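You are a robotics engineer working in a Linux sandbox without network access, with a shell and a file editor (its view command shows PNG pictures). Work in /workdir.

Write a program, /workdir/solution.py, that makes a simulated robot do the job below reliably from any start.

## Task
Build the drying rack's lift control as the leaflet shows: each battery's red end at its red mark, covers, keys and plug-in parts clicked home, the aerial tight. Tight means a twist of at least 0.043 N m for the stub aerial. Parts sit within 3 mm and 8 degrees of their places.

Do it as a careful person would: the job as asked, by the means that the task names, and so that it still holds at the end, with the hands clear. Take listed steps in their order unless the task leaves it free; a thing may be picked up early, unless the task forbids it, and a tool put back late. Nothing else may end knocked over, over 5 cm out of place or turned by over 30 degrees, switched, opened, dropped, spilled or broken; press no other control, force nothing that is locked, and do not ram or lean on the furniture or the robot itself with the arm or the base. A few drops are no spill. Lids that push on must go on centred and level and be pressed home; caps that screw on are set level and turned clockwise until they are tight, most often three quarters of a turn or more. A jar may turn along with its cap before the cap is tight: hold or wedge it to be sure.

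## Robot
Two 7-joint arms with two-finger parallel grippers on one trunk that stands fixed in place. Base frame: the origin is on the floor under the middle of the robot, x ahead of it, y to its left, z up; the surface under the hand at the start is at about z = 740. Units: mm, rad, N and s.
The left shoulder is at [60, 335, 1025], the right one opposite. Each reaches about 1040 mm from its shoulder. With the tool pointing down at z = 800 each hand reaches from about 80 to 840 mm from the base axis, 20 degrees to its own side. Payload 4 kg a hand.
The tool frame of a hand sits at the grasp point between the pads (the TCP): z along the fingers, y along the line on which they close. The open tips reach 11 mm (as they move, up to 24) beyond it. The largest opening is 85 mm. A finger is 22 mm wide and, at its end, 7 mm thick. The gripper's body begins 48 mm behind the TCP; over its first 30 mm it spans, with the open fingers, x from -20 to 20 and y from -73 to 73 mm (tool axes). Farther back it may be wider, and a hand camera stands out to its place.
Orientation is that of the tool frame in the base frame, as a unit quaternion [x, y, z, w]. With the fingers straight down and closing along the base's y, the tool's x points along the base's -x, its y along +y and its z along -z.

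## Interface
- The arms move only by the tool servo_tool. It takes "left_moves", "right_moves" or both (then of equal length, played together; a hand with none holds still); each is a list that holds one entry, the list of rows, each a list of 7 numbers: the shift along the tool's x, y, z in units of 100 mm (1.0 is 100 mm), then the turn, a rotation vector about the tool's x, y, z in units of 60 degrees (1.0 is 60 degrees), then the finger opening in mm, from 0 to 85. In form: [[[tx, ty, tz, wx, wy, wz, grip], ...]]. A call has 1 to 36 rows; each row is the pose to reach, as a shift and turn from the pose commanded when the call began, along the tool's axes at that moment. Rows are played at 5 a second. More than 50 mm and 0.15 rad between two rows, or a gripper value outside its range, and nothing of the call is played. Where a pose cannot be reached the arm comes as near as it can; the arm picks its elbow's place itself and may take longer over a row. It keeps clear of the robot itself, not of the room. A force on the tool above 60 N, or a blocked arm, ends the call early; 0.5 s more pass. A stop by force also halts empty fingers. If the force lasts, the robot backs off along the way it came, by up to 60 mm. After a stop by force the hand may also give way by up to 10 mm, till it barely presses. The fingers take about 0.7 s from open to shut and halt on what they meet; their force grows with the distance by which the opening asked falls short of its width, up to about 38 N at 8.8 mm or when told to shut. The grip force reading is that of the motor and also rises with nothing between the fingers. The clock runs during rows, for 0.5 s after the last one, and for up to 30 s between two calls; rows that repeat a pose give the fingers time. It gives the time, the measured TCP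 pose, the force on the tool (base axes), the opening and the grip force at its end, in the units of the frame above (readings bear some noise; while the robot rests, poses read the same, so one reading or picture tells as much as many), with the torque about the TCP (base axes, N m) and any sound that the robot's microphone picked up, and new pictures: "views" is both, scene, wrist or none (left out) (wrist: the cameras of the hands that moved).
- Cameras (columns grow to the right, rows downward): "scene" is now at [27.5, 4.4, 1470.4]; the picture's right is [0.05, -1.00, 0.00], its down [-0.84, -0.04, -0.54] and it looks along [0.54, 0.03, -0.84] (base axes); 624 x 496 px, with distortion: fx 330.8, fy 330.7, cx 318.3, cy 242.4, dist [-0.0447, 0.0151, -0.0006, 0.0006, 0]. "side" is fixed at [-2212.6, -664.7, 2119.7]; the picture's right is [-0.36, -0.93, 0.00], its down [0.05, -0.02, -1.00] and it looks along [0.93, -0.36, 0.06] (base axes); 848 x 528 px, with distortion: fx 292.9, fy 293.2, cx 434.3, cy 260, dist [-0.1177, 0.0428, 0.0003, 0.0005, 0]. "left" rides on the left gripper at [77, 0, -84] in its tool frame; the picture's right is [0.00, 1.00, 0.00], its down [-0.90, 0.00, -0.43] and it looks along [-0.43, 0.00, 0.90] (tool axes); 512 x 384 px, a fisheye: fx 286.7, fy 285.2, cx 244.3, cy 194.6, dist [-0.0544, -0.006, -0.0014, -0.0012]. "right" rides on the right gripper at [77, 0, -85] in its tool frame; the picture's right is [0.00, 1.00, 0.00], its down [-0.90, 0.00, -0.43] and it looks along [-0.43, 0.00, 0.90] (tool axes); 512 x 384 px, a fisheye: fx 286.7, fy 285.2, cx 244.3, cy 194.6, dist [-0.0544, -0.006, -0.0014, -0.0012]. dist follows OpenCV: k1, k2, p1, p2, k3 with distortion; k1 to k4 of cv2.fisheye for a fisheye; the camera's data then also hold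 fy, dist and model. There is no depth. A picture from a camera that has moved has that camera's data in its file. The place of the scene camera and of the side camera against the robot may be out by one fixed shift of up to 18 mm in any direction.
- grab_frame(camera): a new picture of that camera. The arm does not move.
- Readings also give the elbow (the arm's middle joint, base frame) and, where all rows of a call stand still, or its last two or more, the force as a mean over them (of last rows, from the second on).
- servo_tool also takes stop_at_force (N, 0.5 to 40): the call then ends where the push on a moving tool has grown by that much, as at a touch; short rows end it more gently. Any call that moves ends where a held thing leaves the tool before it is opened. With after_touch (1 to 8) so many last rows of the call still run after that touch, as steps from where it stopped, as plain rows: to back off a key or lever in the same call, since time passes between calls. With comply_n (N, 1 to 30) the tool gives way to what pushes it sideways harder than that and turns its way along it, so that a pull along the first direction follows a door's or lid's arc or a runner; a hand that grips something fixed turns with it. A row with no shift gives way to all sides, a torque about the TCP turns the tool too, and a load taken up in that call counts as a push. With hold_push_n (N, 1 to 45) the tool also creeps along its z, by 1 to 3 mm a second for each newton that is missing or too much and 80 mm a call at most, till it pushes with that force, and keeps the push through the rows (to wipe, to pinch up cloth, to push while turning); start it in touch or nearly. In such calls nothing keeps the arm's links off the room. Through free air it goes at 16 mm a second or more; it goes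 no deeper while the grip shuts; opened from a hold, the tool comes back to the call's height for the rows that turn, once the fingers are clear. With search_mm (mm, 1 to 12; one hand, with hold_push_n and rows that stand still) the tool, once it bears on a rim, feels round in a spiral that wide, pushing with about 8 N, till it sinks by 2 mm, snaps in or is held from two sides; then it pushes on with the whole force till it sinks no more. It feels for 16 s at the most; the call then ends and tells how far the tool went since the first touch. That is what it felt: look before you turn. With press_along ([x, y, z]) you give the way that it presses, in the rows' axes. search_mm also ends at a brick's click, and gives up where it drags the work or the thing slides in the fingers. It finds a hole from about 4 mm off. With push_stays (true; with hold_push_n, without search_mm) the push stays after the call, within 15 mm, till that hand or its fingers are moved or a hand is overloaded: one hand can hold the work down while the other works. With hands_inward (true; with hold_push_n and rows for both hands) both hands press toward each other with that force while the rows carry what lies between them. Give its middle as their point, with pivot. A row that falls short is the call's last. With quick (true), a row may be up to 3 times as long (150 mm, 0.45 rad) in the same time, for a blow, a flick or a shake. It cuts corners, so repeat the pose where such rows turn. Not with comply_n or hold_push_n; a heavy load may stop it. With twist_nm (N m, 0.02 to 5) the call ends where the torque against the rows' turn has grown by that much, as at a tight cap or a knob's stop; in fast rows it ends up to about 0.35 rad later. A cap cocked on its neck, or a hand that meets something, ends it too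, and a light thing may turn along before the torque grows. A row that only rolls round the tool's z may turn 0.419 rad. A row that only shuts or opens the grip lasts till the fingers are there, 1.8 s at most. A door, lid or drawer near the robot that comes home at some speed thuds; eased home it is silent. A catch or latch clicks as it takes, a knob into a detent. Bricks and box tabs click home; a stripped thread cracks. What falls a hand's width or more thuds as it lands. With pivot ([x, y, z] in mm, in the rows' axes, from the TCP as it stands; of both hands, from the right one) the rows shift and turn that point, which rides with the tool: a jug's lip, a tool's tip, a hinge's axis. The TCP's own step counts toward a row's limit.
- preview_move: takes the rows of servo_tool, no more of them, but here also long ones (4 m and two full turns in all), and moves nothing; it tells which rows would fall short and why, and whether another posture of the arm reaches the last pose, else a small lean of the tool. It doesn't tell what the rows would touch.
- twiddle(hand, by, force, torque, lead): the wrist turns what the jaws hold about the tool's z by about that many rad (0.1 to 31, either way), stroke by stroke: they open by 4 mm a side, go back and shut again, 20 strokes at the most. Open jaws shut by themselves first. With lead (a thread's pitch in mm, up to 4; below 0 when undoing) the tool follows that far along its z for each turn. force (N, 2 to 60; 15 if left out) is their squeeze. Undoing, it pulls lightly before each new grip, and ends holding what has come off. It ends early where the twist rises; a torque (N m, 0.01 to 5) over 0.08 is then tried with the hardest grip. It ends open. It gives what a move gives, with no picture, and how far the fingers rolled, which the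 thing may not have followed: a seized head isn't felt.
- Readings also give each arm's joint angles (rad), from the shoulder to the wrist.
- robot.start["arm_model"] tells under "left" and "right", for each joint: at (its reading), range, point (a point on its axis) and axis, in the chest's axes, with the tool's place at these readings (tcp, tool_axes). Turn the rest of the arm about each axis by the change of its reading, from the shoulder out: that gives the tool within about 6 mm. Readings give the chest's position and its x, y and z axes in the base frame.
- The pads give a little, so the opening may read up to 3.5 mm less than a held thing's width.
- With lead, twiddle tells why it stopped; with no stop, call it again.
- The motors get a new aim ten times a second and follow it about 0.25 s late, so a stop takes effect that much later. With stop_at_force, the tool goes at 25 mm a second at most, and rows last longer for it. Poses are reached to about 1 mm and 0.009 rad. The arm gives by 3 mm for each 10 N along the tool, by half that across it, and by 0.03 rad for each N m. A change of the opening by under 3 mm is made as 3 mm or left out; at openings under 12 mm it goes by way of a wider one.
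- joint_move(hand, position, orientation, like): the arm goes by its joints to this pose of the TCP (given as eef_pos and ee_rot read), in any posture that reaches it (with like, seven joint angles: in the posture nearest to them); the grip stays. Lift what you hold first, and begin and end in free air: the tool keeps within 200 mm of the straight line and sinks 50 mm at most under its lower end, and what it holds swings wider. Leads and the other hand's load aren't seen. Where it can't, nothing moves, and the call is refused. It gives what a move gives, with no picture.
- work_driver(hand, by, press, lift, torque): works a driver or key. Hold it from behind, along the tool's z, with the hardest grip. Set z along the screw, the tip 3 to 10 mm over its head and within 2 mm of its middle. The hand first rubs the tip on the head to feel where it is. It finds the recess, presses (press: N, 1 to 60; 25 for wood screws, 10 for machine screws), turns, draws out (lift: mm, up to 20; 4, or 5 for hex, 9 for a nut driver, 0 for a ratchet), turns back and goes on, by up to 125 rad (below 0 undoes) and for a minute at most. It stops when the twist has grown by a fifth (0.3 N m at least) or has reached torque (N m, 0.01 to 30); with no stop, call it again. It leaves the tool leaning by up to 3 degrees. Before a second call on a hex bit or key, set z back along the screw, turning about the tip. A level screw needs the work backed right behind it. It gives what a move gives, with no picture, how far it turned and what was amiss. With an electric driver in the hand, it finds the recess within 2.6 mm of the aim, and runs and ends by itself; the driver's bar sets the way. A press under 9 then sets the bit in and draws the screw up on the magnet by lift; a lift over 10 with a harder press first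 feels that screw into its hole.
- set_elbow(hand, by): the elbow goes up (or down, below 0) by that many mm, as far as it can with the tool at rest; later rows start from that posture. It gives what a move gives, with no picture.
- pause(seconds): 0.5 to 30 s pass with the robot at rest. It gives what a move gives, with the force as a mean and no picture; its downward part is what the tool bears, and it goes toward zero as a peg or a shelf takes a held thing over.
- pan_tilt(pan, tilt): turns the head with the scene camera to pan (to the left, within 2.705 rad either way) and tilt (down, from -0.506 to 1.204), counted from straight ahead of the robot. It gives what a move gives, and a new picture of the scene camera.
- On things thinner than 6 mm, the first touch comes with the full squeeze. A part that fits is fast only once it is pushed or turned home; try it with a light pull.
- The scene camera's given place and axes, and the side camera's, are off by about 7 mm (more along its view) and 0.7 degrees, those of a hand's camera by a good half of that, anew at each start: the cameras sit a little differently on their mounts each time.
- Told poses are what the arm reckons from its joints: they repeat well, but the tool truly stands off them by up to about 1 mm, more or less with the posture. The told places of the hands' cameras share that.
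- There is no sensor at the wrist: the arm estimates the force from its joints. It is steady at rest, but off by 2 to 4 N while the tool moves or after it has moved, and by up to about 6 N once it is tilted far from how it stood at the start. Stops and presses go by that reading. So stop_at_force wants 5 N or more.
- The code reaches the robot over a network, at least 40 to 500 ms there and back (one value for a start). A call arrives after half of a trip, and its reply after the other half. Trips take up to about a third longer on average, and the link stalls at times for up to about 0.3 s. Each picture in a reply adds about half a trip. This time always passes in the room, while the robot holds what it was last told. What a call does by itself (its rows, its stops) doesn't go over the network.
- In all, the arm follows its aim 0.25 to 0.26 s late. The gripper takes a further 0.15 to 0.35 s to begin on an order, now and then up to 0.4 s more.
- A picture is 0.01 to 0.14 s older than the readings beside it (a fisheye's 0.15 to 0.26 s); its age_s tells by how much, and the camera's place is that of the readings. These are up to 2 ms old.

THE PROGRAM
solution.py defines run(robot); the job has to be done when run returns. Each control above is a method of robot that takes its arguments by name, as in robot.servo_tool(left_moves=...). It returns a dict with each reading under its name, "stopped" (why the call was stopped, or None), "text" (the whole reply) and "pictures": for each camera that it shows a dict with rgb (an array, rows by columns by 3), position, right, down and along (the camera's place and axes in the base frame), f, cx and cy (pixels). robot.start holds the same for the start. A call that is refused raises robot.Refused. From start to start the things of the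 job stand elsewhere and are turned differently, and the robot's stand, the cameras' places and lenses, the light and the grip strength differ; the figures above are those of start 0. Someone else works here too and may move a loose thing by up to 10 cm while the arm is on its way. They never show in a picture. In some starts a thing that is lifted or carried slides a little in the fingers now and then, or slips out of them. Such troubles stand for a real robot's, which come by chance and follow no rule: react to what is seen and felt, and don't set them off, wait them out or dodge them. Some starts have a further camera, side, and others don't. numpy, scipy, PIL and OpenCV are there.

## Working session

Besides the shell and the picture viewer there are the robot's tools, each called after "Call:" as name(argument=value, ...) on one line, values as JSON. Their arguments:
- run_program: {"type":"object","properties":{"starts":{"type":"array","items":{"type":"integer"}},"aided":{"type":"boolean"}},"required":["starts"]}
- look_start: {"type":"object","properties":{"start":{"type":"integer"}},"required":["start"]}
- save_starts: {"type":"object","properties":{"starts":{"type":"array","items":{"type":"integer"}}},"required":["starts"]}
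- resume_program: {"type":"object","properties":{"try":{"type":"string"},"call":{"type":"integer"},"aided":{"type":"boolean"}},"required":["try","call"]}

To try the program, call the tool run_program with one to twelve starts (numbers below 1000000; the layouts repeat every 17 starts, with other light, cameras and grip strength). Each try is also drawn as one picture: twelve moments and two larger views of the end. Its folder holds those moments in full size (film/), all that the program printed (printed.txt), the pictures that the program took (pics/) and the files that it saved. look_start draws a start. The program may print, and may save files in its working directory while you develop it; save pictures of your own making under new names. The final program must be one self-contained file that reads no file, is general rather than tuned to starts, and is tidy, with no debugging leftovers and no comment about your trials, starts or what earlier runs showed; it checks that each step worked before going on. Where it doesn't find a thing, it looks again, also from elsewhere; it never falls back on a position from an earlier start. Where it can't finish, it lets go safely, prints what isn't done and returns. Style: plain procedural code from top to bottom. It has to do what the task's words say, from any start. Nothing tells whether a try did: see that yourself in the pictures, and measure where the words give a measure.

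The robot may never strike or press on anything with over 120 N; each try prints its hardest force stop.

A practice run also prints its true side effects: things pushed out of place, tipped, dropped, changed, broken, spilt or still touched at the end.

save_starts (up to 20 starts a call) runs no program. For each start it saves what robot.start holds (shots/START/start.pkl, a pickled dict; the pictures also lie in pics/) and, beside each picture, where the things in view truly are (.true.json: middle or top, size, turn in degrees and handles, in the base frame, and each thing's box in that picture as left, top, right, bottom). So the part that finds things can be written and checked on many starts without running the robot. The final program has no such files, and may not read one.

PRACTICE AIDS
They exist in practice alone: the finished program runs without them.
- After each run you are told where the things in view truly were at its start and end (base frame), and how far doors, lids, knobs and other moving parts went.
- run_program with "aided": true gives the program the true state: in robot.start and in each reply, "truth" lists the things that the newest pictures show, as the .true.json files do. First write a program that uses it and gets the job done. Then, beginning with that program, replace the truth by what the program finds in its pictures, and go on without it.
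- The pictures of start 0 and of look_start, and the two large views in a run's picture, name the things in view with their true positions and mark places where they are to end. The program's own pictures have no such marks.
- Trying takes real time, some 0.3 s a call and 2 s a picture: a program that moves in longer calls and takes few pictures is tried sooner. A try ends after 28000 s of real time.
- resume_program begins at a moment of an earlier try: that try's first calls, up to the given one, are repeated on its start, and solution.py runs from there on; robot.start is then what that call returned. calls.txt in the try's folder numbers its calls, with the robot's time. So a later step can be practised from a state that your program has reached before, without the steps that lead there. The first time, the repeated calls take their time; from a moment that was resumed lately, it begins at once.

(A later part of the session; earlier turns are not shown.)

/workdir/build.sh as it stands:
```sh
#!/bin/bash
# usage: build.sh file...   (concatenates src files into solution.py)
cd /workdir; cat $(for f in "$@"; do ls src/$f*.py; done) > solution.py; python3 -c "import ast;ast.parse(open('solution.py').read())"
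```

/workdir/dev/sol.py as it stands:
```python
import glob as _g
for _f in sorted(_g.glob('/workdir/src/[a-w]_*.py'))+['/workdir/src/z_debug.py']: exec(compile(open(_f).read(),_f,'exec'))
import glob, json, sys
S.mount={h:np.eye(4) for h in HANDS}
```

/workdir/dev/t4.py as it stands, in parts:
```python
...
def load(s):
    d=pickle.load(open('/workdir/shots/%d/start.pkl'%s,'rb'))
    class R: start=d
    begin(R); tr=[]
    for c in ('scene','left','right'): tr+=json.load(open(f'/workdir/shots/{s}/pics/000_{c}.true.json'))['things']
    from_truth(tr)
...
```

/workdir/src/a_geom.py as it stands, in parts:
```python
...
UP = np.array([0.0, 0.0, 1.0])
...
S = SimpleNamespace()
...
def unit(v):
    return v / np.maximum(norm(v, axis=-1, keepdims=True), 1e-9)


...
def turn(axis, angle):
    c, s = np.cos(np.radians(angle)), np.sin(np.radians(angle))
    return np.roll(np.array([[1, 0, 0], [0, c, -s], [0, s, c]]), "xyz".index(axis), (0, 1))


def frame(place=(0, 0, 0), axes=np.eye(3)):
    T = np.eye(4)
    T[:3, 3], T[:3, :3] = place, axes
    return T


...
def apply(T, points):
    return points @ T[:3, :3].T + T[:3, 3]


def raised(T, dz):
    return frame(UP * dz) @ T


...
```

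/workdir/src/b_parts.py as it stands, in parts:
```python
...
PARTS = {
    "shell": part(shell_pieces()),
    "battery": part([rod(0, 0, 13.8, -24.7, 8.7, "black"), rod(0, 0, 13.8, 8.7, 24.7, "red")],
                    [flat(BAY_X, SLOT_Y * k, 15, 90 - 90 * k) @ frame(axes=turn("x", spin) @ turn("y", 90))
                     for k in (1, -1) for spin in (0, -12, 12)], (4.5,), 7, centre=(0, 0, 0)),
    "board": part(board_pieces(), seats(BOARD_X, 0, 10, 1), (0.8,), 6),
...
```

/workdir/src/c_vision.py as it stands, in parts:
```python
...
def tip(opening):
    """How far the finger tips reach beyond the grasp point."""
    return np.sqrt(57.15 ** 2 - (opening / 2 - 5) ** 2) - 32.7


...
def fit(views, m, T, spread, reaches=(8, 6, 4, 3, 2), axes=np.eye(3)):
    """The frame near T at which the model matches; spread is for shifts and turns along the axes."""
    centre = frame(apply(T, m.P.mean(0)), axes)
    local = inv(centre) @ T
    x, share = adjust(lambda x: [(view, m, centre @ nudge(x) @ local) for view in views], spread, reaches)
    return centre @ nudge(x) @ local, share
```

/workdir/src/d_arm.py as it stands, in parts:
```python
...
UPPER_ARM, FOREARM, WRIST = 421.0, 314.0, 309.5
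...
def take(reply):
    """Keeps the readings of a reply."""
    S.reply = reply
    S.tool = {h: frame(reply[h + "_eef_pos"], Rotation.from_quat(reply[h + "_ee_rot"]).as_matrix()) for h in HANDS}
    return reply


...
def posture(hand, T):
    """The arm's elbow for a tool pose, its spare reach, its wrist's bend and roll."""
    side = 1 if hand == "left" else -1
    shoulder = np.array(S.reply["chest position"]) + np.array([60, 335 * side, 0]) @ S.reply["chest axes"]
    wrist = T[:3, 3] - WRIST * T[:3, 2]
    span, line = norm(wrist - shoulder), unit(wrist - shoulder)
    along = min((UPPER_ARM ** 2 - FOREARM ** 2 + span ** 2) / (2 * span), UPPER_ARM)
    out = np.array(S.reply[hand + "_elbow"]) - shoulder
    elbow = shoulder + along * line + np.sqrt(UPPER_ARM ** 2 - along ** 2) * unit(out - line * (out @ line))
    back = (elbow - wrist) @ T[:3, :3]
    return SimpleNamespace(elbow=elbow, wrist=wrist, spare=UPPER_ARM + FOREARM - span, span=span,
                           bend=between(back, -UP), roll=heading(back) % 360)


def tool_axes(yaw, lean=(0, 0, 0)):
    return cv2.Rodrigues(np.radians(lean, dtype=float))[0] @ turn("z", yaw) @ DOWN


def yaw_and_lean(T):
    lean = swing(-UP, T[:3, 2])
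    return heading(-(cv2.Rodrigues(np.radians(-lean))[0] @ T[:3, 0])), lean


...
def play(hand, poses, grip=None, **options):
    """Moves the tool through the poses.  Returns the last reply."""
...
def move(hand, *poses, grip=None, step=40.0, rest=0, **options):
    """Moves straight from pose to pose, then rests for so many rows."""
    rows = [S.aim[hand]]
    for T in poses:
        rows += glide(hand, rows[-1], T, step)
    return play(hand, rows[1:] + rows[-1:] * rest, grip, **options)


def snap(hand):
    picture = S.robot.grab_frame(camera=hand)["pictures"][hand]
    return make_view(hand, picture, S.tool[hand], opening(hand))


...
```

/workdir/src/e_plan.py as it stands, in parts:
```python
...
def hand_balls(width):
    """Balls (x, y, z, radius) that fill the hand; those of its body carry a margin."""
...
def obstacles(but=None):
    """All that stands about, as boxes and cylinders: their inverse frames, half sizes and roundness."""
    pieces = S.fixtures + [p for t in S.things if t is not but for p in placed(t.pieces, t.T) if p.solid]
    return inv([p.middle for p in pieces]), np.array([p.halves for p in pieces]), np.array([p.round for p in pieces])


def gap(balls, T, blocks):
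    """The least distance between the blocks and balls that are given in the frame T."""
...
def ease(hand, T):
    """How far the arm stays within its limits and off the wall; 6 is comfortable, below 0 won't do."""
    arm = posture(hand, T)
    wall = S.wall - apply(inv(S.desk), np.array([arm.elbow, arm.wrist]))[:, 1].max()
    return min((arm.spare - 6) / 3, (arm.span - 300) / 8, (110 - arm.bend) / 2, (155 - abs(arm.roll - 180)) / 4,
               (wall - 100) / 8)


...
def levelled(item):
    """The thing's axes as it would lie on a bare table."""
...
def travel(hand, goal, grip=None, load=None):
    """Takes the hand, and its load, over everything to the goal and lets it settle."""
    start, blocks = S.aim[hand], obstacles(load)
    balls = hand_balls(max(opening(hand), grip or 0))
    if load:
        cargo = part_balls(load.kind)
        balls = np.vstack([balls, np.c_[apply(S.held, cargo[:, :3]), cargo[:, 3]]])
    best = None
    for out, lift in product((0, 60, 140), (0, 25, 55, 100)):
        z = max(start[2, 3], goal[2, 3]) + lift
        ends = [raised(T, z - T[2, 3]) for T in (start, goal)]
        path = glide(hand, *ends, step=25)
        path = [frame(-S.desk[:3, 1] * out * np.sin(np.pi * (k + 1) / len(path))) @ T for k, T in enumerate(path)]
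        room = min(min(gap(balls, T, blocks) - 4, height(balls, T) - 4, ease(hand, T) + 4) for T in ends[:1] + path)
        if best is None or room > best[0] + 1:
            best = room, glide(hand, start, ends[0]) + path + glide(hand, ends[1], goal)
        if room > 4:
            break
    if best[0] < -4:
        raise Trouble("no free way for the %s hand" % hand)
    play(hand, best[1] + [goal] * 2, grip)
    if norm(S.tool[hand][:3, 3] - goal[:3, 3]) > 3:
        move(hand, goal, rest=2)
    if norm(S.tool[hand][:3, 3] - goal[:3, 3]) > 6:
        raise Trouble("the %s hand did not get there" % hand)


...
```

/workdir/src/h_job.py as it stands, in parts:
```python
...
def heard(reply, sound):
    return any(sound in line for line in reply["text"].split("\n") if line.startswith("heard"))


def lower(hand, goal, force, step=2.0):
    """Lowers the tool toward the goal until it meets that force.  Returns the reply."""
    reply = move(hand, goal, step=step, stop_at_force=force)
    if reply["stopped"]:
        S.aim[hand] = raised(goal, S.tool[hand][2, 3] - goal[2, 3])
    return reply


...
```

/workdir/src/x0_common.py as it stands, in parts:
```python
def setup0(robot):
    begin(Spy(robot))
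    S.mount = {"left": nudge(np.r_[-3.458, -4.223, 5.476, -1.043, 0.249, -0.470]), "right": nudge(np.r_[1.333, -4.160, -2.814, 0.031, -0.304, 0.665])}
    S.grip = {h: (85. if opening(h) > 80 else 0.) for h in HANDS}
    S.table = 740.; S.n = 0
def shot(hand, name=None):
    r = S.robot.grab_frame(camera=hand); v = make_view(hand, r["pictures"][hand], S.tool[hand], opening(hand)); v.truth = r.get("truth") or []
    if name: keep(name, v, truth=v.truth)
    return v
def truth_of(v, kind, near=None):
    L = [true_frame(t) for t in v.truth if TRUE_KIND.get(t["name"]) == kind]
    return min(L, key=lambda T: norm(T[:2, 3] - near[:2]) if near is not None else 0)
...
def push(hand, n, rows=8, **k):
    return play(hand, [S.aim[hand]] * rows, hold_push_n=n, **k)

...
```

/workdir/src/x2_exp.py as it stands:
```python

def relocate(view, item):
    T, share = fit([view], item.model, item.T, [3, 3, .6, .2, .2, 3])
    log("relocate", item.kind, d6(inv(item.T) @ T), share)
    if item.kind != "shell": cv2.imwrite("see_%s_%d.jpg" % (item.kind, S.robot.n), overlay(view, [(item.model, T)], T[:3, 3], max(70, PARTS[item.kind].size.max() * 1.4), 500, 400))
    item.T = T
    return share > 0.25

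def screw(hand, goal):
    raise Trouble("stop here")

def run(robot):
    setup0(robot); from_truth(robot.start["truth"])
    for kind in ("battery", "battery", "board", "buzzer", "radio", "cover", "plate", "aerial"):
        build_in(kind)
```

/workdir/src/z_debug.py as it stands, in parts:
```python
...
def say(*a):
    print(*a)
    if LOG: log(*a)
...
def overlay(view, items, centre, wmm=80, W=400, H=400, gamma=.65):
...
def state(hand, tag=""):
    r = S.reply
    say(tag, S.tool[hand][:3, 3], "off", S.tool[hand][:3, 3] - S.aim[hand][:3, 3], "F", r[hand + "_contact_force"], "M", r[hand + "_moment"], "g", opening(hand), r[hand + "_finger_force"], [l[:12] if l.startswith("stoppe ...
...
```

```bash
cd /workdir; cat >> src/z_debug.py <<'E'

def dump(name="state"):
    d = {k: v for k, v in vars(S).items() if k != "robot"}
    d["reply"] = {k: v for k, v in d["reply"].items() if k != "pictures"}
    pickle.dump(d, open(name + ".pkl", "wb"))
def restore(f):
    vars(S).update(pickle.load(open(f, "rb")))
E
cd dev; cat > t5.py <<'E'
from t4 import *
load(0)
S.reply['left_elbow']=[382,172,1245]; S.aim['left']=frame([627.9,18.5,818.6],tool_axes(159))
for yaw in (159,99,39,219): print(yaw,posture('left',frame([627.9,18.5,818.6],tool_axes(yaw))))
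for x,y,yaw in product((300,340),(260,340),(90,180)):
    T=frame((x,y,970),tool_axes(yaw)); a=posture('left',T); print(x,y,yaw,round(ease('left',T),1),a.elbow,round(a.roll),round(a.bend),gap(hand_balls(20),T,obstacles()), apply(inv(S.desk),a.elbow))
E
python3 t5.py; grep "#" ../runs/013_start0/log.txt | cut -c1-150 | sed -n '1,6p;44,60p'
```

```text
159 namespace(elbow=array([ 380.54,  172.81, 1244.71]), wrist=array([ 627.9,   18.5, 1128.1]), spare=np.float64(76.89227325611807), span=np.float64(658.1077267438819), bend=np.float64(68.19973220254934), roll=np.float64(190.95732728121556))
99 namespace(elbow=array([ 380.54,  172.81, 1244.71]), wrist=array([ 627.9,   18.5, 1128.1]), spare=np.float64(76.89227325611807), span=np.float64(658.1077267438819), bend=np.float64(68.19973220254934), roll=np.float64(130.95732728121556))
39 namespace(elbow=array([ 380.54,  172.81, 1244.71]), wrist=array([ 627.9,   18.5, 1128.1]), spare=np.float64(76.89227325611807), span=np.float64(658.1077267438819), bend=np.float64(68.19973220254934), roll=np.float64(70.95732728121556))
219 namespace(elbow=array([ 380.54,  172.81, 1244.71]), wrist=array([ 627.9,   18.5, 1128.1]), spare=np.float64(76.89227325611807), span=np.float64(658.1077267438819), bend=np.float64(68.19973220254934), roll=np.float64(250.95732728121556))
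300 260 90 -14.0 [ 384.74   67.68 1046.2 ] 336 138 167.26601840178043 [-156.23   94.5   306.2 ]
300 260 180 -14.0 [ 384.74   67.68 1046.2 ] 66 138 155.0273542474384 [-156.23   94.5   306.2 ]
300 340 90 -3.2 [ 359.22   63.33 1143.32] 348 116 115.1944004824725 [-171.2    73.38  403.32]
300 340 180 -2.9 [ 359.22   63.33 1143.32] 78 116 97.12489168102775 [-171.2    73.38  403.32]
340 260 90 -11.3 [ 345.91   28.7  1067.22] 359 133 141.23020944212644 [-156.12   39.48  327.22]
340 260 180 -11.3 [ 345.91   28.7  1067.22] 89 133 128.99154528778442 [-156.12   39.48  327.22]
340 340 90 -6.2 [ 341.77   51.06 1156.59] 360 113 89.15859152281851 [-174.87   52.36  416.59]
340 340 180 -1.5 [ 341.77   51.06 1156.59] 90 113 68.84062043356582 [-174.87   52.36  416.59]
  #1 servo r 14  [299.9, -339.4, 969.9] F [1.5, 0.2, 1.3] g 85.2 el [35, -313, 1445] q7 2.489
  #2 servo l 24  [370.7, 180.2, 813.7] F [-0.7, 0.2, -0.2] g 25.7 el [255, 287, 1395] q7 0.48
  #3 grab_frame {'camera': 'left'}
  #4 servo l 2  [370.7, 179.3, 789.8] F [-1.5, 0.3, -0.9] g 25.7 el [275, 277, 1383] q7 0.466
  #5 servo l 6 {'stop_at_force': 12} [371.8, 179.7, 767.9] F [0.4, 0.4, 0.2] g 25.7 el [292, 265, 1370] q7 0.445
  #6 servo l 6  [371.9, 179.7, 768.1] F [0.4, 0.5, 0.4] g 13.9 el [292, 265, 1370] q7 0.445
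  #44 servo l 18 {'stop_at_force': 25} [605.0, 27.5, 771.3] F [0.2, 1.3, 2.5] g 49.2 el [392, 192, 1244] q7 0.253 stopped in row 10 (left hand): the f
  #45 servo l 4  [604.7, 27.9, 771.1] F [-1.5, -0.1, -0.2] g 54.0 el [391, 192, 1244] q7 0.255
  #46 servo l 4  [604.8, 27.6, 811.6] F [-1.2, 0.7, -0.2] g 54.0 el [380, 198, 1263] q7 0.262
  #47 servo l 14  [385.2, -53.1, 811.6] F [0.5, 1.3, -0.2] g 25.9 el [311, 176, 1325] q7 0.747
  #48 grab_frame {'camera': 'left'}
  #49 servo l 2  [384.6, -52.9, 787.6] F [-0.1, 0.6, -0.2] g 25.9 el [319, 166, 1314] q7 0.73
  #50 servo l 6 {'stop_at_force': 12} [385.1, -53.5, 765.7] F [1.3, 2.3, -0.2] g 25.9 el [325, 157, 1302] q7 0.714
  #51 servo l 6  [385.2, -53.5, 765.8] F [1.3, 2.2, 0.2] g 13.9 el [325, 157, 1302] q7 0.714
  #52 servo l 4  [384.5, -52.7, 796.0] F [-1.0, -0.6, -0.7] g 13.9 el [316, 170, 1318] q7 0.735
  #53 servo l 17  [627.7, 19.1, 804.3] F [-0.4, -1.5, 0.4] g 13.9 el [384, 170, 1240] q7 -0.178
  #54 grab_frame {'camera': 'left'}
  #55 servo l 4  [627.6, 19.0, 786.2] F [0.5, -0.5, -0.7] g 13.9 el [388, 168, 1232] q7 -0.178
  #56 servo l 12 {'stop_at_force': 8} [628.5, 18.4, 780.2] F [-0.5, -0.5, 1.0] g 13.7 el [390, 167, 1228] q7 -0.178 stopped in row 10 (left hand): the
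  #57 servo l 15 {'stop_at_force': 18} [628.2, 18.7, 778.9] F [0.5, 0.7, 0.8] g 13.7 el [391, 167, 1227] q7 -0.176 heard: snap stopped in row 9 (left 
  #58 servo l 4  [627.5, 18.6, 778.7] F [-0.4, 0.6, -0.5] g 18.7 el [391, 167, 1228] q7 -0.176
  #59 servo l 4  [627.9, 18.5, 818.6] F [1.4, 0.3, 0.0] g 18.7 el [382, 172, 1245] q7 -0.173
```

```bash
cd /workdir; python3 - <<'E'
p='src/d_arm.py'; s=open(p).read()
s=s.replace('''    out = np.array(S.reply[hand + "_elbow"]) - shoulder
    elbow = shoulder + along * line + np.sqrt(UPPER_ARM ** 2 - along ** 2) * unit(out - line * (out @ line))
''','''    elbow = shoulder + along * line + np.sqrt(UPPER_ARM ** 2 - along ** 2) * unit(UP - line * line[2])
''')
s=s.replace('''"""The arm's elbow for a tool pose, its spare reach, its wrist's bend and roll."""''','''"""The arm at a tool pose with its elbow up: its spare reach, its wrist's bend and roll."""''')
s=s.replace('''def snap(hand):''','''def raise_elbow(hand):
    if norm(posture(hand, S.tool[hand]).elbow - S.reply[hand + "_elbow"]) > 60:
        take(S.robot.set_elbow(hand=hand, by=100))
        S.aim[hand] = S.tool[hand]


def snap(hand):''')
open(p,'w').write(s)
p='src/e_plan.py'; s=open(p).read()
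s=s.replace("(wall - 100) / 8)","(wall - 130) / 8 if hand else 0)").replace(" if hand else 0)",")")
s=s.replace('''    start, blocks = S.aim[hand], obstacles(load)
''','''    raise_elbow(hand)
    start, blocks = S.aim[hand], obstacles(load)
''')
open(p,'w').write(s)
p='src/x2_exp.py'; s=open(p).read()
s=s.replace('''    T, share = fit([view], item.model, item.T, [3, 3, .6, .2, .2, 3])''','''    T0 = frame(item.T[:3, 3], levelled(item)); T0[2, 3] += S.table - min(apply(T0, p.V)[:, 2].min() for p in PARTS[item.kind].pieces)
    T, share = fit([view], item.model, T0, [3, 3, .1, .03, .03, 3])''')
s=s.replace('''def run(robot):''','''def run(robot):
    try: run2(robot)
    finally: dump()
def run2(robot):''')
open(p,'w').write(s)
E
./build.sh a_ b_ c_ d_ e_ h_ z_ x0 x2
```

```text
(no output)
```

Call:
run_program(starts=[0], aided=true)

```text
start 0: the program crashed; ended at 327 s after 142 calls; force stops 0; side effects: ct aerial is still touched; picture: runs/014_start0/film.png
truly, at the start (base frame, mm): control back shell middle [583.0, 55.0, 748.0], turned -52.0 degrees; battery middle [371.0, 180.0, 747.0], turned 112.0 degrees; battery middle [501.0, 151.0, 747.0], turned 48.0 degrees; circuit board middle [327.0, 49.0, 753.0], turned -59.0 degrees; radio module middle [442.0, -130.0, 745.0], turned -6.0 degrees; buzzer middle [385.0, -53.0, 745.0], turned 7.0 degrees; control face plate middle [486.0, -63.0, 749.0], turned -39.0 degrees; battery cover middle [743.0, -134.0, 749.0], turned 75.0 degrees; dimmer wheel middle [598.0, -154.0, 747.0], turned 104.0 degrees; stub aerial middle [642.0, -104.0, 748.0], turned 97.0 degrees; green key cap middle [455.0, 63.0, 748.0], turned 70.0 degrees; red key cap middle [715.0, -35.0, 748.0], turned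 31.0 degrees; blue key cap middle [541.0, -172.0, 748.0], turned -97.0 degrees; yellow key cap middle [564.0, -251.0, 748.0], turned -38.0 degrees; control leaflet middle [678.0, 140.0, 887.0], turned -45.0 degrees; battery rest middle [444.0, 189.0, 743.0], turned -45.0 degrees
truly, at the end (base frame, mm): control back shell middle [585.0, 56.0, 748.0], turned -50.0 degrees; circuit board middle [608.0, 30.0, 763.0], turned -50.0 degrees; control face plate middle [608.0, 30.0, 759.0], turned -50.0 degrees; battery cover middle [543.0, 106.0, 759.0], turned 130.0 degrees; dimmer wheel middle [598.0, -154.0, 747.0], turned 104.0 degrees; stub aerial middle [592.0, 68.0, 795.0], turned 120.0 degrees; green key cap middle [455.0, 63.0, 748.0], turned 70.0 degrees; red key cap middle [715.0, -35.0, 748.0], turned 31.0 degrees; blue key cap middle [541.0, -172.0, 748.0], turned -97.0 degrees; yellow key cap middle [564.0, -251.0, 748.0], turned -38.0 degrees; control leaflet middle [678.0, 140.0, 887.0], turned -45.0 degrees; battery rest middle [444.0, 189.0, 743.0], turned -45.0 degrees; board rest middle [378.0, 109.0, 744.0], turned -44.0 degrees; cable drum middle [806.0, -191.0, 757.0], turned -45.0 degrees; large gear middle [732.0, -265.0, 744.0], turned -45.0 degrees; pinion shaft middle [870.0, -247.0, 781.0], turned -45.0 degrees
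(3.5), array([371.  , 180.  , 768.98]), np.float64(112.0), array([ 0.,  0., -0.]), array([532.82,  98.92, 755.  , -96.18,  46.91,  96.18])) 0.0
battery ('left', True, np.float64(14.2), array([498.16, 147.85, 769.98]), np.float64(-132.0), array([ 7.43, -6.69,  0.  ]), array([552.28, 114.53, 754.82,  39.94,  83.42, -39.95])) 0.0
board ('left', True, np.float64(6.8), array([327.  ,  49.  , 761.82]), np.float64(121.0), array([ 0., -0.,  0.]), array([605.23,  29.21, 749.85,   0.01,   0.  , -50.91])) 0.0
buzzer ('left', True, np.float64(3.2), array([385.  , -53.  , 766.92]), np.float64(156.99999999999997), array([ 0., -0.,  0.]), array([627.09,  20.45, 753.04,   0.  ,   0.  ,  10.11])) 0.1
radio ('right', True, np.float64(10.0), array([ 450.31, -130.87,  768.25]), np.float64(174.00000000000003), array([ 2.09, 19.89, -0.  ]), array([608.66,  42.95, 752.98,   0.  ,   0.01, -49.64])) 0.1
NO CLICK radio
cover ('right', True, np.float64(9.9), array([ 742.14, -137.21,  766.25]), np.float64(75.0), array([ 9.66, -2.59,  0.  ]), array([539.61, 106.12, 750.12,  -0.02,   0.  , 129.43])) 0.1
plate ('right', True, np.float64(7.0), array([486.  , -63.  , 765.17]), np.float64(-39.0), array([ 0., -0.,  0.]), array([606.96,  28.58, 750.1 ,  -0.01,   0.01, -49.98])) 0.0
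aerial ('right', False, np.float64(3.4), array([ 643.24, -114.12,  767.99]), np.float64(97.0), array([-8.93, -1.1 ,  0.  ]), array([513.24,   3.53, 751.62, 115.12,  38.52, -98.32])) 0.3
aerial ('left', False, np.float64(11.1), array([491.44, -12.76, 766.29]), np.float64(36.99999999999998), array([ 26.48, -35.14,   0.  ]), array([513.24,   3.53, 740.  ,   0.  ,   0.  ,  60.  ])) 0.2
aerial ('left', True, np.float64(2.3), array([513.54,   3.34, 767.3 ]), np.float64(-90.0), array([ 0., -0.,  0.]), array([591.57,  68.37, 768.04,   0.  ,   0.01, -49.94])) 0.1
Traceback (most recent call last):
  File "solution.py", line 969, in run
    try: run2(robot)
         ~~~~^^^^^^^
  File "solution.py", line 974, in run2
    build_in(kind)
    ~~~~~~~~^^^^^^
  File "solution.py", line 776, in build_in
    return insert(item, way)
  File "solution.py", line 757, in insert
    screw(hand, goal)
    ~~~~~^^^^^^^^^^^^
  File "solution.py", line 966, in screw
    raise Trouble("stop here")
<run_path>.Trouble: stop here
```

```bash
cd /workdir; cut -c1-160 runs/014_start0/log.txt | grep -v "^  #" | grep -v "np.float" ; ls runs/014_start0; tail -4 runs/014_start0/calls.txt | cut -c1-200
```

```text
relocate battery [ 0.08  0.22 -0.28  1.15  0.   -0.  ] 0.63349956
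hold battery [-0.16  0.36  0.15 -0.    1.03  0.33] [0.22 0.36 0.15] 0.55979496
relocate shell [-0.15  0.89 -0.17 -0.   -0.01  0.83] 0.5315715
engage battery [0. 0.] [ 0.71 -0.15  4.05] False
press 25 [ 1.01 -0.35 -0.05] False
relocate battery [ 0.07  0.48 -0.62 -1.04 -0.    0.  ] 0.6307745
hold battery [ 0.39  0.4   0.04 -0.04  0.67  0.19] [0.65 0.41 0.03] 0.642559
relocate shell [-1.34  0.1   0.02  0.01  0.01  0.26] 0.5380703
engage battery [0. 0.] [0.37 0.47 4.1 ] False
press 25 [ 0.47  0.27 -0.6 ] False
relocate board [ 0.52  0.09  0.02 -0.    0.01  0.05] 0.6485636
hold board [ 0.27  0.63 -0.01 -0.1  -0.82  0.08] [-0.01  0.67 -0.01] 0.639002
relocate shell [-0.18 -2.07  0.2  -0.    0.    1.02] 0.61885977
engage board [0. 0.] [ 0.57  0.16 -0.32] False
press 25 [ 0.77 -0.34 -0.32] False
relocate buzzer [ 0.57 -0.   -0.    0.    0.   -0.03] 0.61967146
hold buzzer [ 0.27  0.34  0.08  0.   -0.21  0.  ] [0.18 0.34 0.08] 0.33099347
relocate shell [-0.03  0.28 -0.06 -0.    0.    0.25] 0.46631107
engage buzzer [0. 0.] [ 0.52 -0.08  1.34] False
press 18 [-0.28 -0.68 -0.06] True
relocate radio [-0.42 -0.9   0.01  0.    0.    0.13] 0.83427936
hold radio [-0.46  0.18 -0.13  0.08 -0.1   0.46] [-0.51  0.15 -0.13] 0.7716164
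relocate shell [ 0.14 -0.26  0.14  0.   -0.02 -0.93] 0.5259175
engage radio [0. 0.] [0.44 0.33 3.05] False
press 18 [1.34 0.73 1.35] False
press 30 [1.94 0.23 1.15] False
press 40 [3.34 0.73 0.15] False
NO CLICK radio
relocate cover [-0.95  0.15 -0.01 -0.   -0.   -0.51] 0.89706546
hold cover [-0.34  0.18 -0.19 -0.01 -0.4   0.17] [-0.45  0.19 -0.19] 0.7895177
relocate shell [ 1.87  2.4  -0.03 -0.01  0.01  0.59] 0.53783315
engage cover [0. 0.] [0.61 0.17 1.32] False
press 18 [0.81 0.47 1.32] False
press 30 [0.71 0.37 0.02] True
relocate plate [-0.3  -0.43  0.16 -0.   -0.01  0.03] 0.92438114
hold plate [ 0.1   0.34 -0.59  0.31  0.11 -0.21] [ 0.13  0.25 -0.59] 0.85207427
relocate shell [-0.56  1.31 -0.07  0.01  0.    0.04] 0.88005906
engage plate [0. 0.] [0.17 0.47 1.92] False
press 18 [0.37 0.77 1.92] False
press 30 [-0.23  0.17  0.72] True
relocate aerial [ 0.31  0.77 -1.41  1.52  0.    0.24] 0.42043662
hold aerial [-0.18 -0.03  0.13  0.02  0.71  0.47] [ 0.04 -0.04  0.14] 0.4532029
laid [ 0.38 -0.12  0.22 -0.06 -0.25  0.1 ]
relocate aerial [ 0.03  1.1  -0.27  0.27  0.    0.04] 0.4154684
hold aerial [ 0.31 -0.07  0.15 -0.1  -0.33 -0.19] [ 0.18 -0.02  0.14] 0.43826193
laid [-0.01 -0.35  0.42  0.12  0.11  0.04]
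relocate aerial [ 1.69  1.43 -0.01  0.    0.    1.18] 0.5406645
hold aerial [-0.64  0.62  0.62 -0.14 -1.02 -0.01] [-0.94  0.66  0.62] 0.52339506
relocate shell [ 0.28  0.32 -0.21  0.    0.01  0.9 ] 0.71823514
engage aerial [0. 0.] [ 0.9  -0.55  2.83] False
calls.txt
film
film.png
log.txt
over_aerial_140.jpg
over_battery_12.jpg
over_battery_26.jpg
over_board_39.jpg
over_buzzer_52.jpg
over_cover_82.jpg
over_plate_97.jpg
over_radio_67.jpg
pics
printed.txt
see_aerial_105.jpg
see_aerial_120.jpg
see_aerial_134.jpg
see_battery_19.jpg
see_battery_6.jpg
see_board_33.jpg
see_buzzer_46.jpg
see_cover_76.jpg
see_plate_90.jpg
see_radio_60.jpg
solution.py
state.pkl
139 322.2 s servo_tool
140 322.4 s grab_frame
141 324.3 s servo_tool
142 327.0 s servo_tool
```

View /workdir/runs/014_start0/film.png

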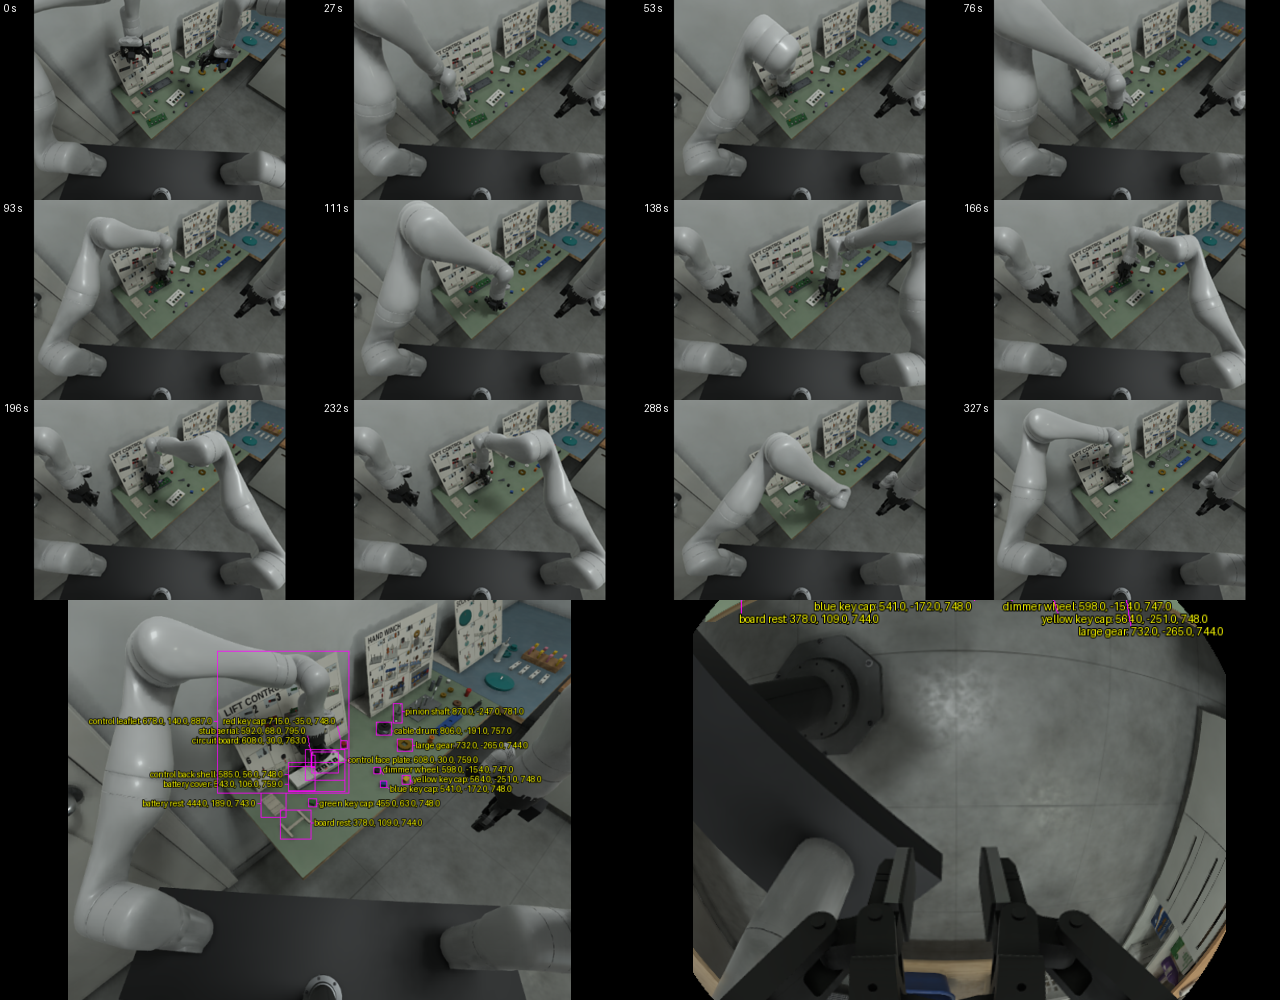

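```bash
cd /workdir; grep -n "radio" runs/014_start0/log.txt | head -3 | cut -c1-100; sed -n '/^relocate radio/,/^NO CLICK/p' runs/014_start0/log.txt | cut -c1-220; cd runs/014_start0; python3 -c "
import cv2,numpy as np
a=cv2.imread('over_radio_67.jpg');b=cv2.imread('over_cover_82.jpg');cv2.imwrite('/workdir/pics/v.jpg',np.hstack([a,b]))"
```

```text
82:radio ('right', True, np.float64(10.0), array([ 450.31, -130.87,  768.25]), np.float64(174.000000
86:relocate radio [-0.42 -0.9   0.01  0.    0.    0.13] 0.83427936
94:hold radio [-0.46  0.18 -0.13  0.08 -0.1   0.46] [-0.51  0.15 -0.13] 0.7716164
relocate radio [-0.42 -0.9   0.01  0.    0.    0.13] 0.83427936
  #61 servo r 2  [449.6, -130.9, 791.3] F [-0.4, 0.3, 0.6] g 25.9 el [379, -291, 1296] q7 -0.616
  #62 servo r 6 {'stop_at_force': 12} [449.7, -130.6, 769.8] F [-0.2, 0.5, 1.6] g 25.9 el [390, -291, 1283] q7 -0.628
  #63 servo r 6  [449.8, -130.8, 769.6] F [-0.1, 0.4, 1.7] g 13.9 el [390, -291, 1283] q7 -0.628
  #64 servo r 4  [449.5, -130.7, 800.0] F [0.7, 0.2, -0.3] g 13.9 el [376, -295, 1300] q7 -0.625
  #65 set_e r  {'hand': 'right', 'by': 100} [449.4, -130.7, 799.6] F [1.1, 0.3, -0.4] g 13.9 el [368, -276, 1306] q7 -0.553 right hand out of reach, approached as far as the arm can: row 1
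  #66 servo r 14  [613.7, 36.2, 810.9] F [0.6, -0.6, 1.7] g 13.9 el [419, -190, 1194] q7 -1.258
  #67 grab_frame {'camera': 'right'}
hold radio [-0.46  0.18 -0.13  0.08 -0.1   0.46] [-0.51  0.15 -0.13] 0.7716164
relocate shell [ 0.14 -0.26  0.14  0.   -0.02 -0.93] 0.5259175
  #68 servo r 4  [613.8, 35.4, 791.5] F [0.0, -1.3, 2.8] g 13.9 el [422, -190, 1187] q7 -1.251
  #69 servo r 12 {'stop_at_force': 8} [614.4, 36.0, 785.5] F [0.6, -0.9, 1.1] g 13.9 el [424, -190, 1183] q7 -1.244 stopped in row 10 (right hand): the force on the tool changed by as much as was asked; the commanded pos
engage radio [0. 0.] [0.44 0.33 3.05] False
  #70 servo r 15 {'stop_at_force': 18} [615.3, 36.4, 783.8] F [-0.2, -0.8, 4.2] g 13.9 el [424, -188, 1181] q7 -1.25 stopped in row 10 (right hand): the force on the tool changed by as much as was asked; the commanded po
press 18 [1.34 0.73 1.35] False
  #71 servo r 21 {'stop_at_force': 30} [615.9, 35.9, 783.6] F [-1.3, -0.5, 4.7] g 13.9 el [424, -188, 1182] q7 -1.246 stopped in row 13 (right hand): the force on the tool changed by as much as was asked; the commanded p
press 30 [1.94 0.23 1.15] False
  #72 servo r 26 {'stop_at_force': 40} [617.3, 36.4, 782.6] F [-1.6, -0.7, 5.8] g 13.9 el [424, -189, 1182] q7 -1.239 stopped in row 17 (right hand): the force on the tool changed by as much as was asked; the commanded p
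press 40 [3.34 0.73 0.15] False
NO CLICK radio
```

View /workdir/pics/v.jpg

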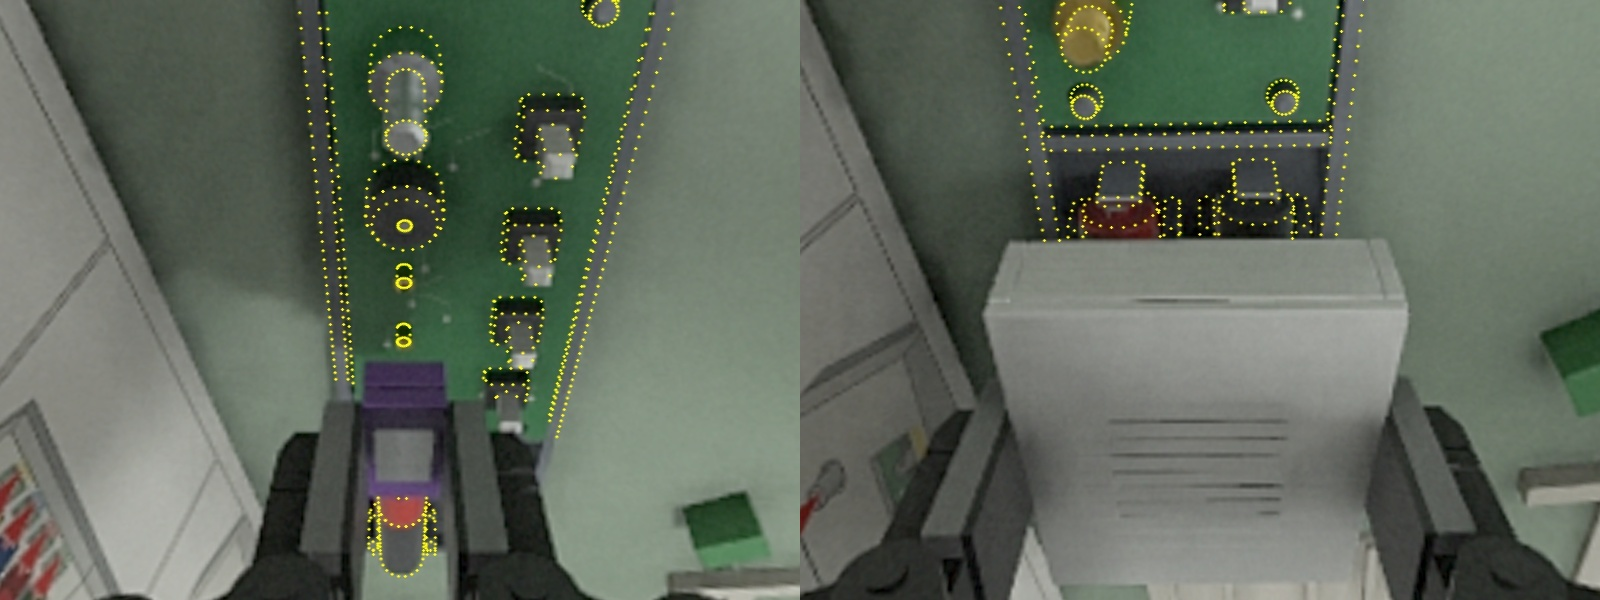

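```bash
cd /workdir; cat > src/x3_exp.py <<'E'

def run(robot):
    setup0(robot); h = "right"
    def tr(tag):
        v = shot(h); say(tag, [(t["name"], t["centre"], t["yaw"], t["tilt"], t["foot_top_z"]) for t in v.truth if t["name"] in ("radio module", "control back shell", "circuit board")]); return v
    v = tr("pressed"); cv2.imwrite("a.jpg", overlay(v, [], S.tool[h][:3, 3] - UP * 25, 90, 600, 500))
    move(h, S.aim[h], grip=18.4, rest=3); move(h, raised(S.aim[h], 40), step=12, rest=2)
    v = tr("free"); T = truth_of(v, "radio"); cv2.imwrite("b.jpg", overlay(v, [], T[:3, 3], 90, 600, 500))
    yaw = yaw_and_lean(S.aim[h])[0]
    G = frame(T[:3, 3] + UP * (9.4 + tip(0)), tool_axes(yaw))
    move(h, raised(G, 25), grip=0, rest=4)
    for f in (10, 20, 30, 40):
        lower(h, raised(G, -10 - f), f); state(h, f)
    if not heard(S.reply, "snap"): push(h, 45); state(h, "45")
    move(h, raised(G, 50), rest=2); tr("after")
E
./build.sh a_ b_ c_ d_ e_ h_ z_ x0 x3
```

```text
(no output)
```

Call:
resume_program(try="014_start0", call=72, aided=true)

```text
start 0: the program ran to its end; ended at 189 s after 11 calls; force stops 0; side effects: none; picture: runs/015_start0/film.png
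truly, at the start (base frame, mm): control back shell middle [583.0, 55.0, 748.0], turned -52.0 degrees; battery middle [371.0, 180.0, 747.0], turned 112.0 degrees; battery middle [501.0, 151.0, 747.0], turned 48.0 degrees; circuit board middle [327.0, 49.0, 753.0], turned -59.0 degrees; radio module middle [442.0, -130.0, 745.0], turned -6.0 degrees; buzzer middle [385.0, -53.0, 745.0], turned 7.0 degrees; control face plate middle [486.0, -63.0, 749.0], turned -39.0 degrees; battery cover middle [743.0, -134.0, 749.0], turned 75.0 degrees; dimmer wheel middle [598.0, -154.0, 747.0], turned 104.0 degrees; stub aerial middle [642.0, -104.0, 748.0], turned 97.0 degrees; green key cap middle [455.0, 63.0, 748.0], turned 70.0 degrees; red key cap middle [715.0, -35.0, 748.0], turned 31.0 degrees; blue key cap middle [541.0, -172.0, 748.0], turned -97.0 degrees; yellow key cap middle [564.0, -251.0, 748.0], turned -38.0 degrees; control leaflet middle [678.0, 140.0, 887.0], turned -45.0 degrees; battery rest middle [444.0, 189.0, 743.0], turned -45.0 degrees
truly, at the end (base frame, mm): control back shell middle [586.0, 57.0, 748.0], turned -50.0 degrees; battery middle [535.0, 99.0, 755.0], turned 131.0 degrees; battery middle [554.0, 115.0, 755.0], turned -50.0 degrees; circuit board middle [609.0, 30.0, 763.0], turned -50.0 degrees; radio module middle [614.0, 45.0, 758.0], turned -50.0 degrees; buzzer middle [632.0, 22.0, 758.0], turned 11.0 degrees; control face plate middle [486.0, -63.0, 749.0], turned -39.0 degrees; battery cover middle [743.0, -134.0, 749.0], turned 75.0 degrees; dimmer wheel middle [598.0, -154.0, 747.0], turned 104.0 degrees; stub aerial middle [642.0, -104.0, 748.0], turned 97.0 degrees; green key cap middle [455.0, 63.0, 748.0], turned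 70.0 degrees; red key cap middle [715.0, -35.0, 748.0], turned 31.0 degrees; blue key cap middle [541.0, -172.0, 748.0], turned -97.0 degrees; yellow key cap middle [564.0, -251.0, 748.0], turned -38.0 degrees; control leaflet middle [678.0, 140.0, 887.0], turned -45.0 degrees; battery rest middle [444.0, 189.0, 743.0], turned -45.0 degrees
pressed [('control back shell', [584.0, 56.0, 748.0], -50.0, 0, [740.0, 757.0]), ('circuit board', [607.0, 29.0, 763.0], -50.0, 0, [750.0, 776.0]), ('radio module', [612.0, 43.0, 760.0], -50.0, 4, [754.0, 765.0])]
free [('control back shell', [584.0, 56.0, 748.0], -50.0, 0, [740.0, 757.0]), ('circuit board', [607.0, 29.0, 763.0], -50.0, 0, [750.0, 776.0]), ('radio module', [612.0, 43.0, 759.0], -50.0, 0, [754.0, 764.0])]
10 [612.4  43.5 787.6] off [0.4 0.5 0. ] F [0.6, 1.2, 1.7] M [-0.27, 0.02, 0.19] g 0.0 28.0 ['stopped in r']
20 [612.6  43.7 787.5] off [0.6 0.7 0. ] F [0.4, 0.4, 2.2] M [-0.24, 0.15, 0.16] g 0.0 27.8 ['stopped in r']
30 [613.5  43.9 787.4] off [1.5 0.9 0. ] F [0.1, 0.0, 3.6] M [-0.2, -0.03, 0.13] g 0.0 27.9 ['stopped in r']
40 [614.2  44.2 786.2] off [2.2 1.2 0. ] F [-1.4, -1.0, 5.0] M [-0.15, 0.03, 0.24] g 0.0 27.6 ['heard: snap', 'stopped in r']
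after [('control back shell', [586.0, 57.0, 748.0], -50.0, 0, [740.0, 757.0]), ('circuit board', [609.0, 30.0, 763.0], -50.0, 0, [750.0, 776.0]), ('radio module', [614.0, 45.0, 758.0], -50.0, 0, [753.0, 763.0])]
```

```bash
cd /workdir; cat > src/x3_exp.py <<'E'

def run(robot):
    setup0(robot); h = "left"
    def tr(tag):
        v = shot(h); say(tag, [t for t in v.truth if t["name"] in ("stub aerial",)], [(t["centre"], t["yaw"]) for t in v.truth if t["name"] in ("control back shell", "control face plate")]); return v
    v = tr("start"); cv2.imwrite("a.jpg", overlay(v, [], S.tool[h][:3, 3] - UP * 15, 90, 600, 500))
    state(h); say(S.reply["left_joint angles"])
    for k in range(8):
        a = S.aim[h]
        r = play(h, [a @ frame(axes=turn("z", 6 * j)) for j in range(1, 7)], hold_push_n=6); S.aim[h] = S.tool[h]
        state(h, k); say("   q7", r["left_joint angles"][6])
        if k % 2: tr(k)
        if abs(r["left_joint angles"][6]) > 2.2: break
E
./build.sh a_ b_ c_ d_ e_ h_ z_ x0 x3
```

```text
(no output)
```

Call:
resume_program(try="014_start0", call=142, aided=true)

```text
start 0: the program ran to its end; ended at 338 s after 8 calls; force stops 0; side effects: ct aerial is still touched; picture: runs/016_start0/film.png
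truly, at the start (base frame, mm): control back shell middle [583.0, 55.0, 748.0], turned -52.0 degrees; battery middle [371.0, 180.0, 747.0], turned 112.0 degrees; battery middle [501.0, 151.0, 747.0], turned 48.0 degrees; circuit board middle [327.0, 49.0, 753.0], turned -59.0 degrees; radio module middle [442.0, -130.0, 745.0], turned -6.0 degrees; buzzer middle [385.0, -53.0, 745.0], turned 7.0 degrees; control face plate middle [486.0, -63.0, 749.0], turned -39.0 degrees; battery cover middle [743.0, -134.0, 749.0], turned 75.0 degrees; dimmer wheel middle [598.0, -154.0, 747.0], turned 104.0 degrees; stub aerial middle [642.0, -104.0, 748.0], turned 97.0 degrees; green key cap middle [455.0, 63.0, 748.0], turned 70.0 degrees; red key cap middle [715.0, -35.0, 748.0], turned 31.0 degrees; blue key cap middle [541.0, -172.0, 748.0], turned -97.0 degrees; yellow key cap middle [564.0, -251.0, 748.0], turned -38.0 degrees; control leaflet middle [678.0, 140.0, 887.0], turned -45.0 degrees; battery rest middle [444.0, 189.0, 743.0], turned -45.0 degrees
truly, at the end (base frame, mm): control back shell middle [588.0, 57.0, 748.0], turned -51.0 degrees; circuit board middle [611.0, 29.0, 763.0], turned -51.0 degrees; control face plate middle [610.0, 30.0, 759.0], turned -50.0 degrees; battery cover middle [546.0, 107.0, 759.0], turned 130.0 degrees; dimmer wheel middle [598.0, -154.0, 747.0], turned 104.0 degrees; stub aerial middle [595.0, 68.0, 795.0], turned -59.0 degrees; green key cap middle [455.0, 63.0, 748.0], turned 70.0 degrees; red key cap middle [715.0, -35.0, 748.0], turned 31.0 degrees; blue key cap middle [541.0, -172.0, 748.0], turned -97.0 degrees; yellow key cap middle [564.0, -251.0, 748.0], turned -38.0 degrees; control leaflet middle [678.0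, 140.0, 887.0], turned -45.0 degrees; battery rest middle [444.0, 189.0, 743.0], turned -45.0 degrees; board rest middle [378.0, 109.0, 744.0], turned -44.0 degrees; cable drum middle [806.0, -191.0, 757.0], turned -45.0 degrees; large gear middle [732.0, -265.0, 744.0], turned -45.0 degrees; pinion shaft middle [870.0, -247.0, 781.0], turned -45.0 degrees
start [{'name': 'stub aerial', 'centre': [592.0, 68.0, 795.0], 'size': [19.0, 19.0, 48.0], 'yaw': 120.0, 'tilt': 0, 'foot_top_z': [771.0, 819.0]}] [([585.0, 56.0, 748.0], -50.0), ([608.0, 30.0, 759.0], -50.0)]
 [593.3  68.3 798.5] off [0. 0. 0.] F [1.8, 1.7, 2.9] M [-0.26, 0.23, 0.0] g 18.5 37.6 ['stopped in r']
[0.166, 0.997, -0.616, 1.253, 0.604, 1.058, -0.517]
0 [592.9  67.7 798.1] off [0. 0. 0.] F [-0.9, -2.0, 7.6] M [0.16, 0.39, 0.06] g 18.5 37.8 []
   q7 0.051
1 [592.   67.2 797.9] off [0. 0. 0.] F [-1.4, -1.3, 5.6] M [-0.15, 0.34, 0.04] g 18.5 38.5 []
   q7 0.623
1 [{'name': 'stub aerial', 'centre': [592.0, 68.0, 795.0], 'size': [19.0, 19.0, 48.0], 'yaw': 48.0, 'tilt': 0, 'foot_top_z': [771.0, 819.0]}] [([585.0, 57.0, 748.0], -50.0), ([608.0, 30.0, 759.0], -50.0)]
2 [591.1  67.6 797.8] off [0. 0. 0.] F [-3.7, 1.1, 7.2] M [-0.1, 0.45, 0.13] g 18.5 37.9 []
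   q7 1.204
3 [592.5  68.9 797.6] off [0. 0. 0.] F [-3.6, 0.0, 5.3] M [0.14, 0.02, 0.04] g 18.5 37.9 []
   q7 1.792
3 [{'name': 'stub aerial', 'centre': [595.0, 68.0, 795.0], 'size': [19.0, 19.0, 48.0], 'yaw': -24.0, 'tilt': 0, 'foot_top_z': [771.0, 819.0]}] [([588.0, 57.0, 748.0], -50.0), ([610.0, 30.0, 759.0], -50.0)]
4 [592.9  69.7 797.2] off [0. 0. 0.] F [-1.8, 2.1, 5.5] M [-0.16, 0.19, 0.01] g 18.5 37.6 []
   q7 2.388
```

```bash
cd /workdir; cat > src/x3_exp.py <<'E'

def run(robot):
    setup0(robot); h = "left"
    def tr(tag):
        v = shot(h); say(tag, [(t["centre"], t["yaw"], t["tilt"], {k: x for k, x in t.items() if k not in ("name", "centre", "size", "yaw", "tilt", "box")}) for t in v.truth if t["name"] in ("stub aerial",)], [(t["centre"], t["yaw"]) for t in v.truth if t["name"] in ("control back shell",)]); return v
    tr("start")
    for k in range(6):
        r = take(S.robot.twiddle(hand=h, by=3.0, force=20, torque=0.06, lead=1.5)); S.aim[h] = S.tool[h]
        state(h, k); say("   q7", r["left_joint angles"][6], r["clock"], [l for l in r["text"].split("\n") if not l.startswith(("clock", "left_", "right_", "chest", "hardest", "stops"))])
        tr(k)
E
./build.sh a_ b_ c_ d_ e_ h_ z_ x0 x3
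```

```text
(no output)
```

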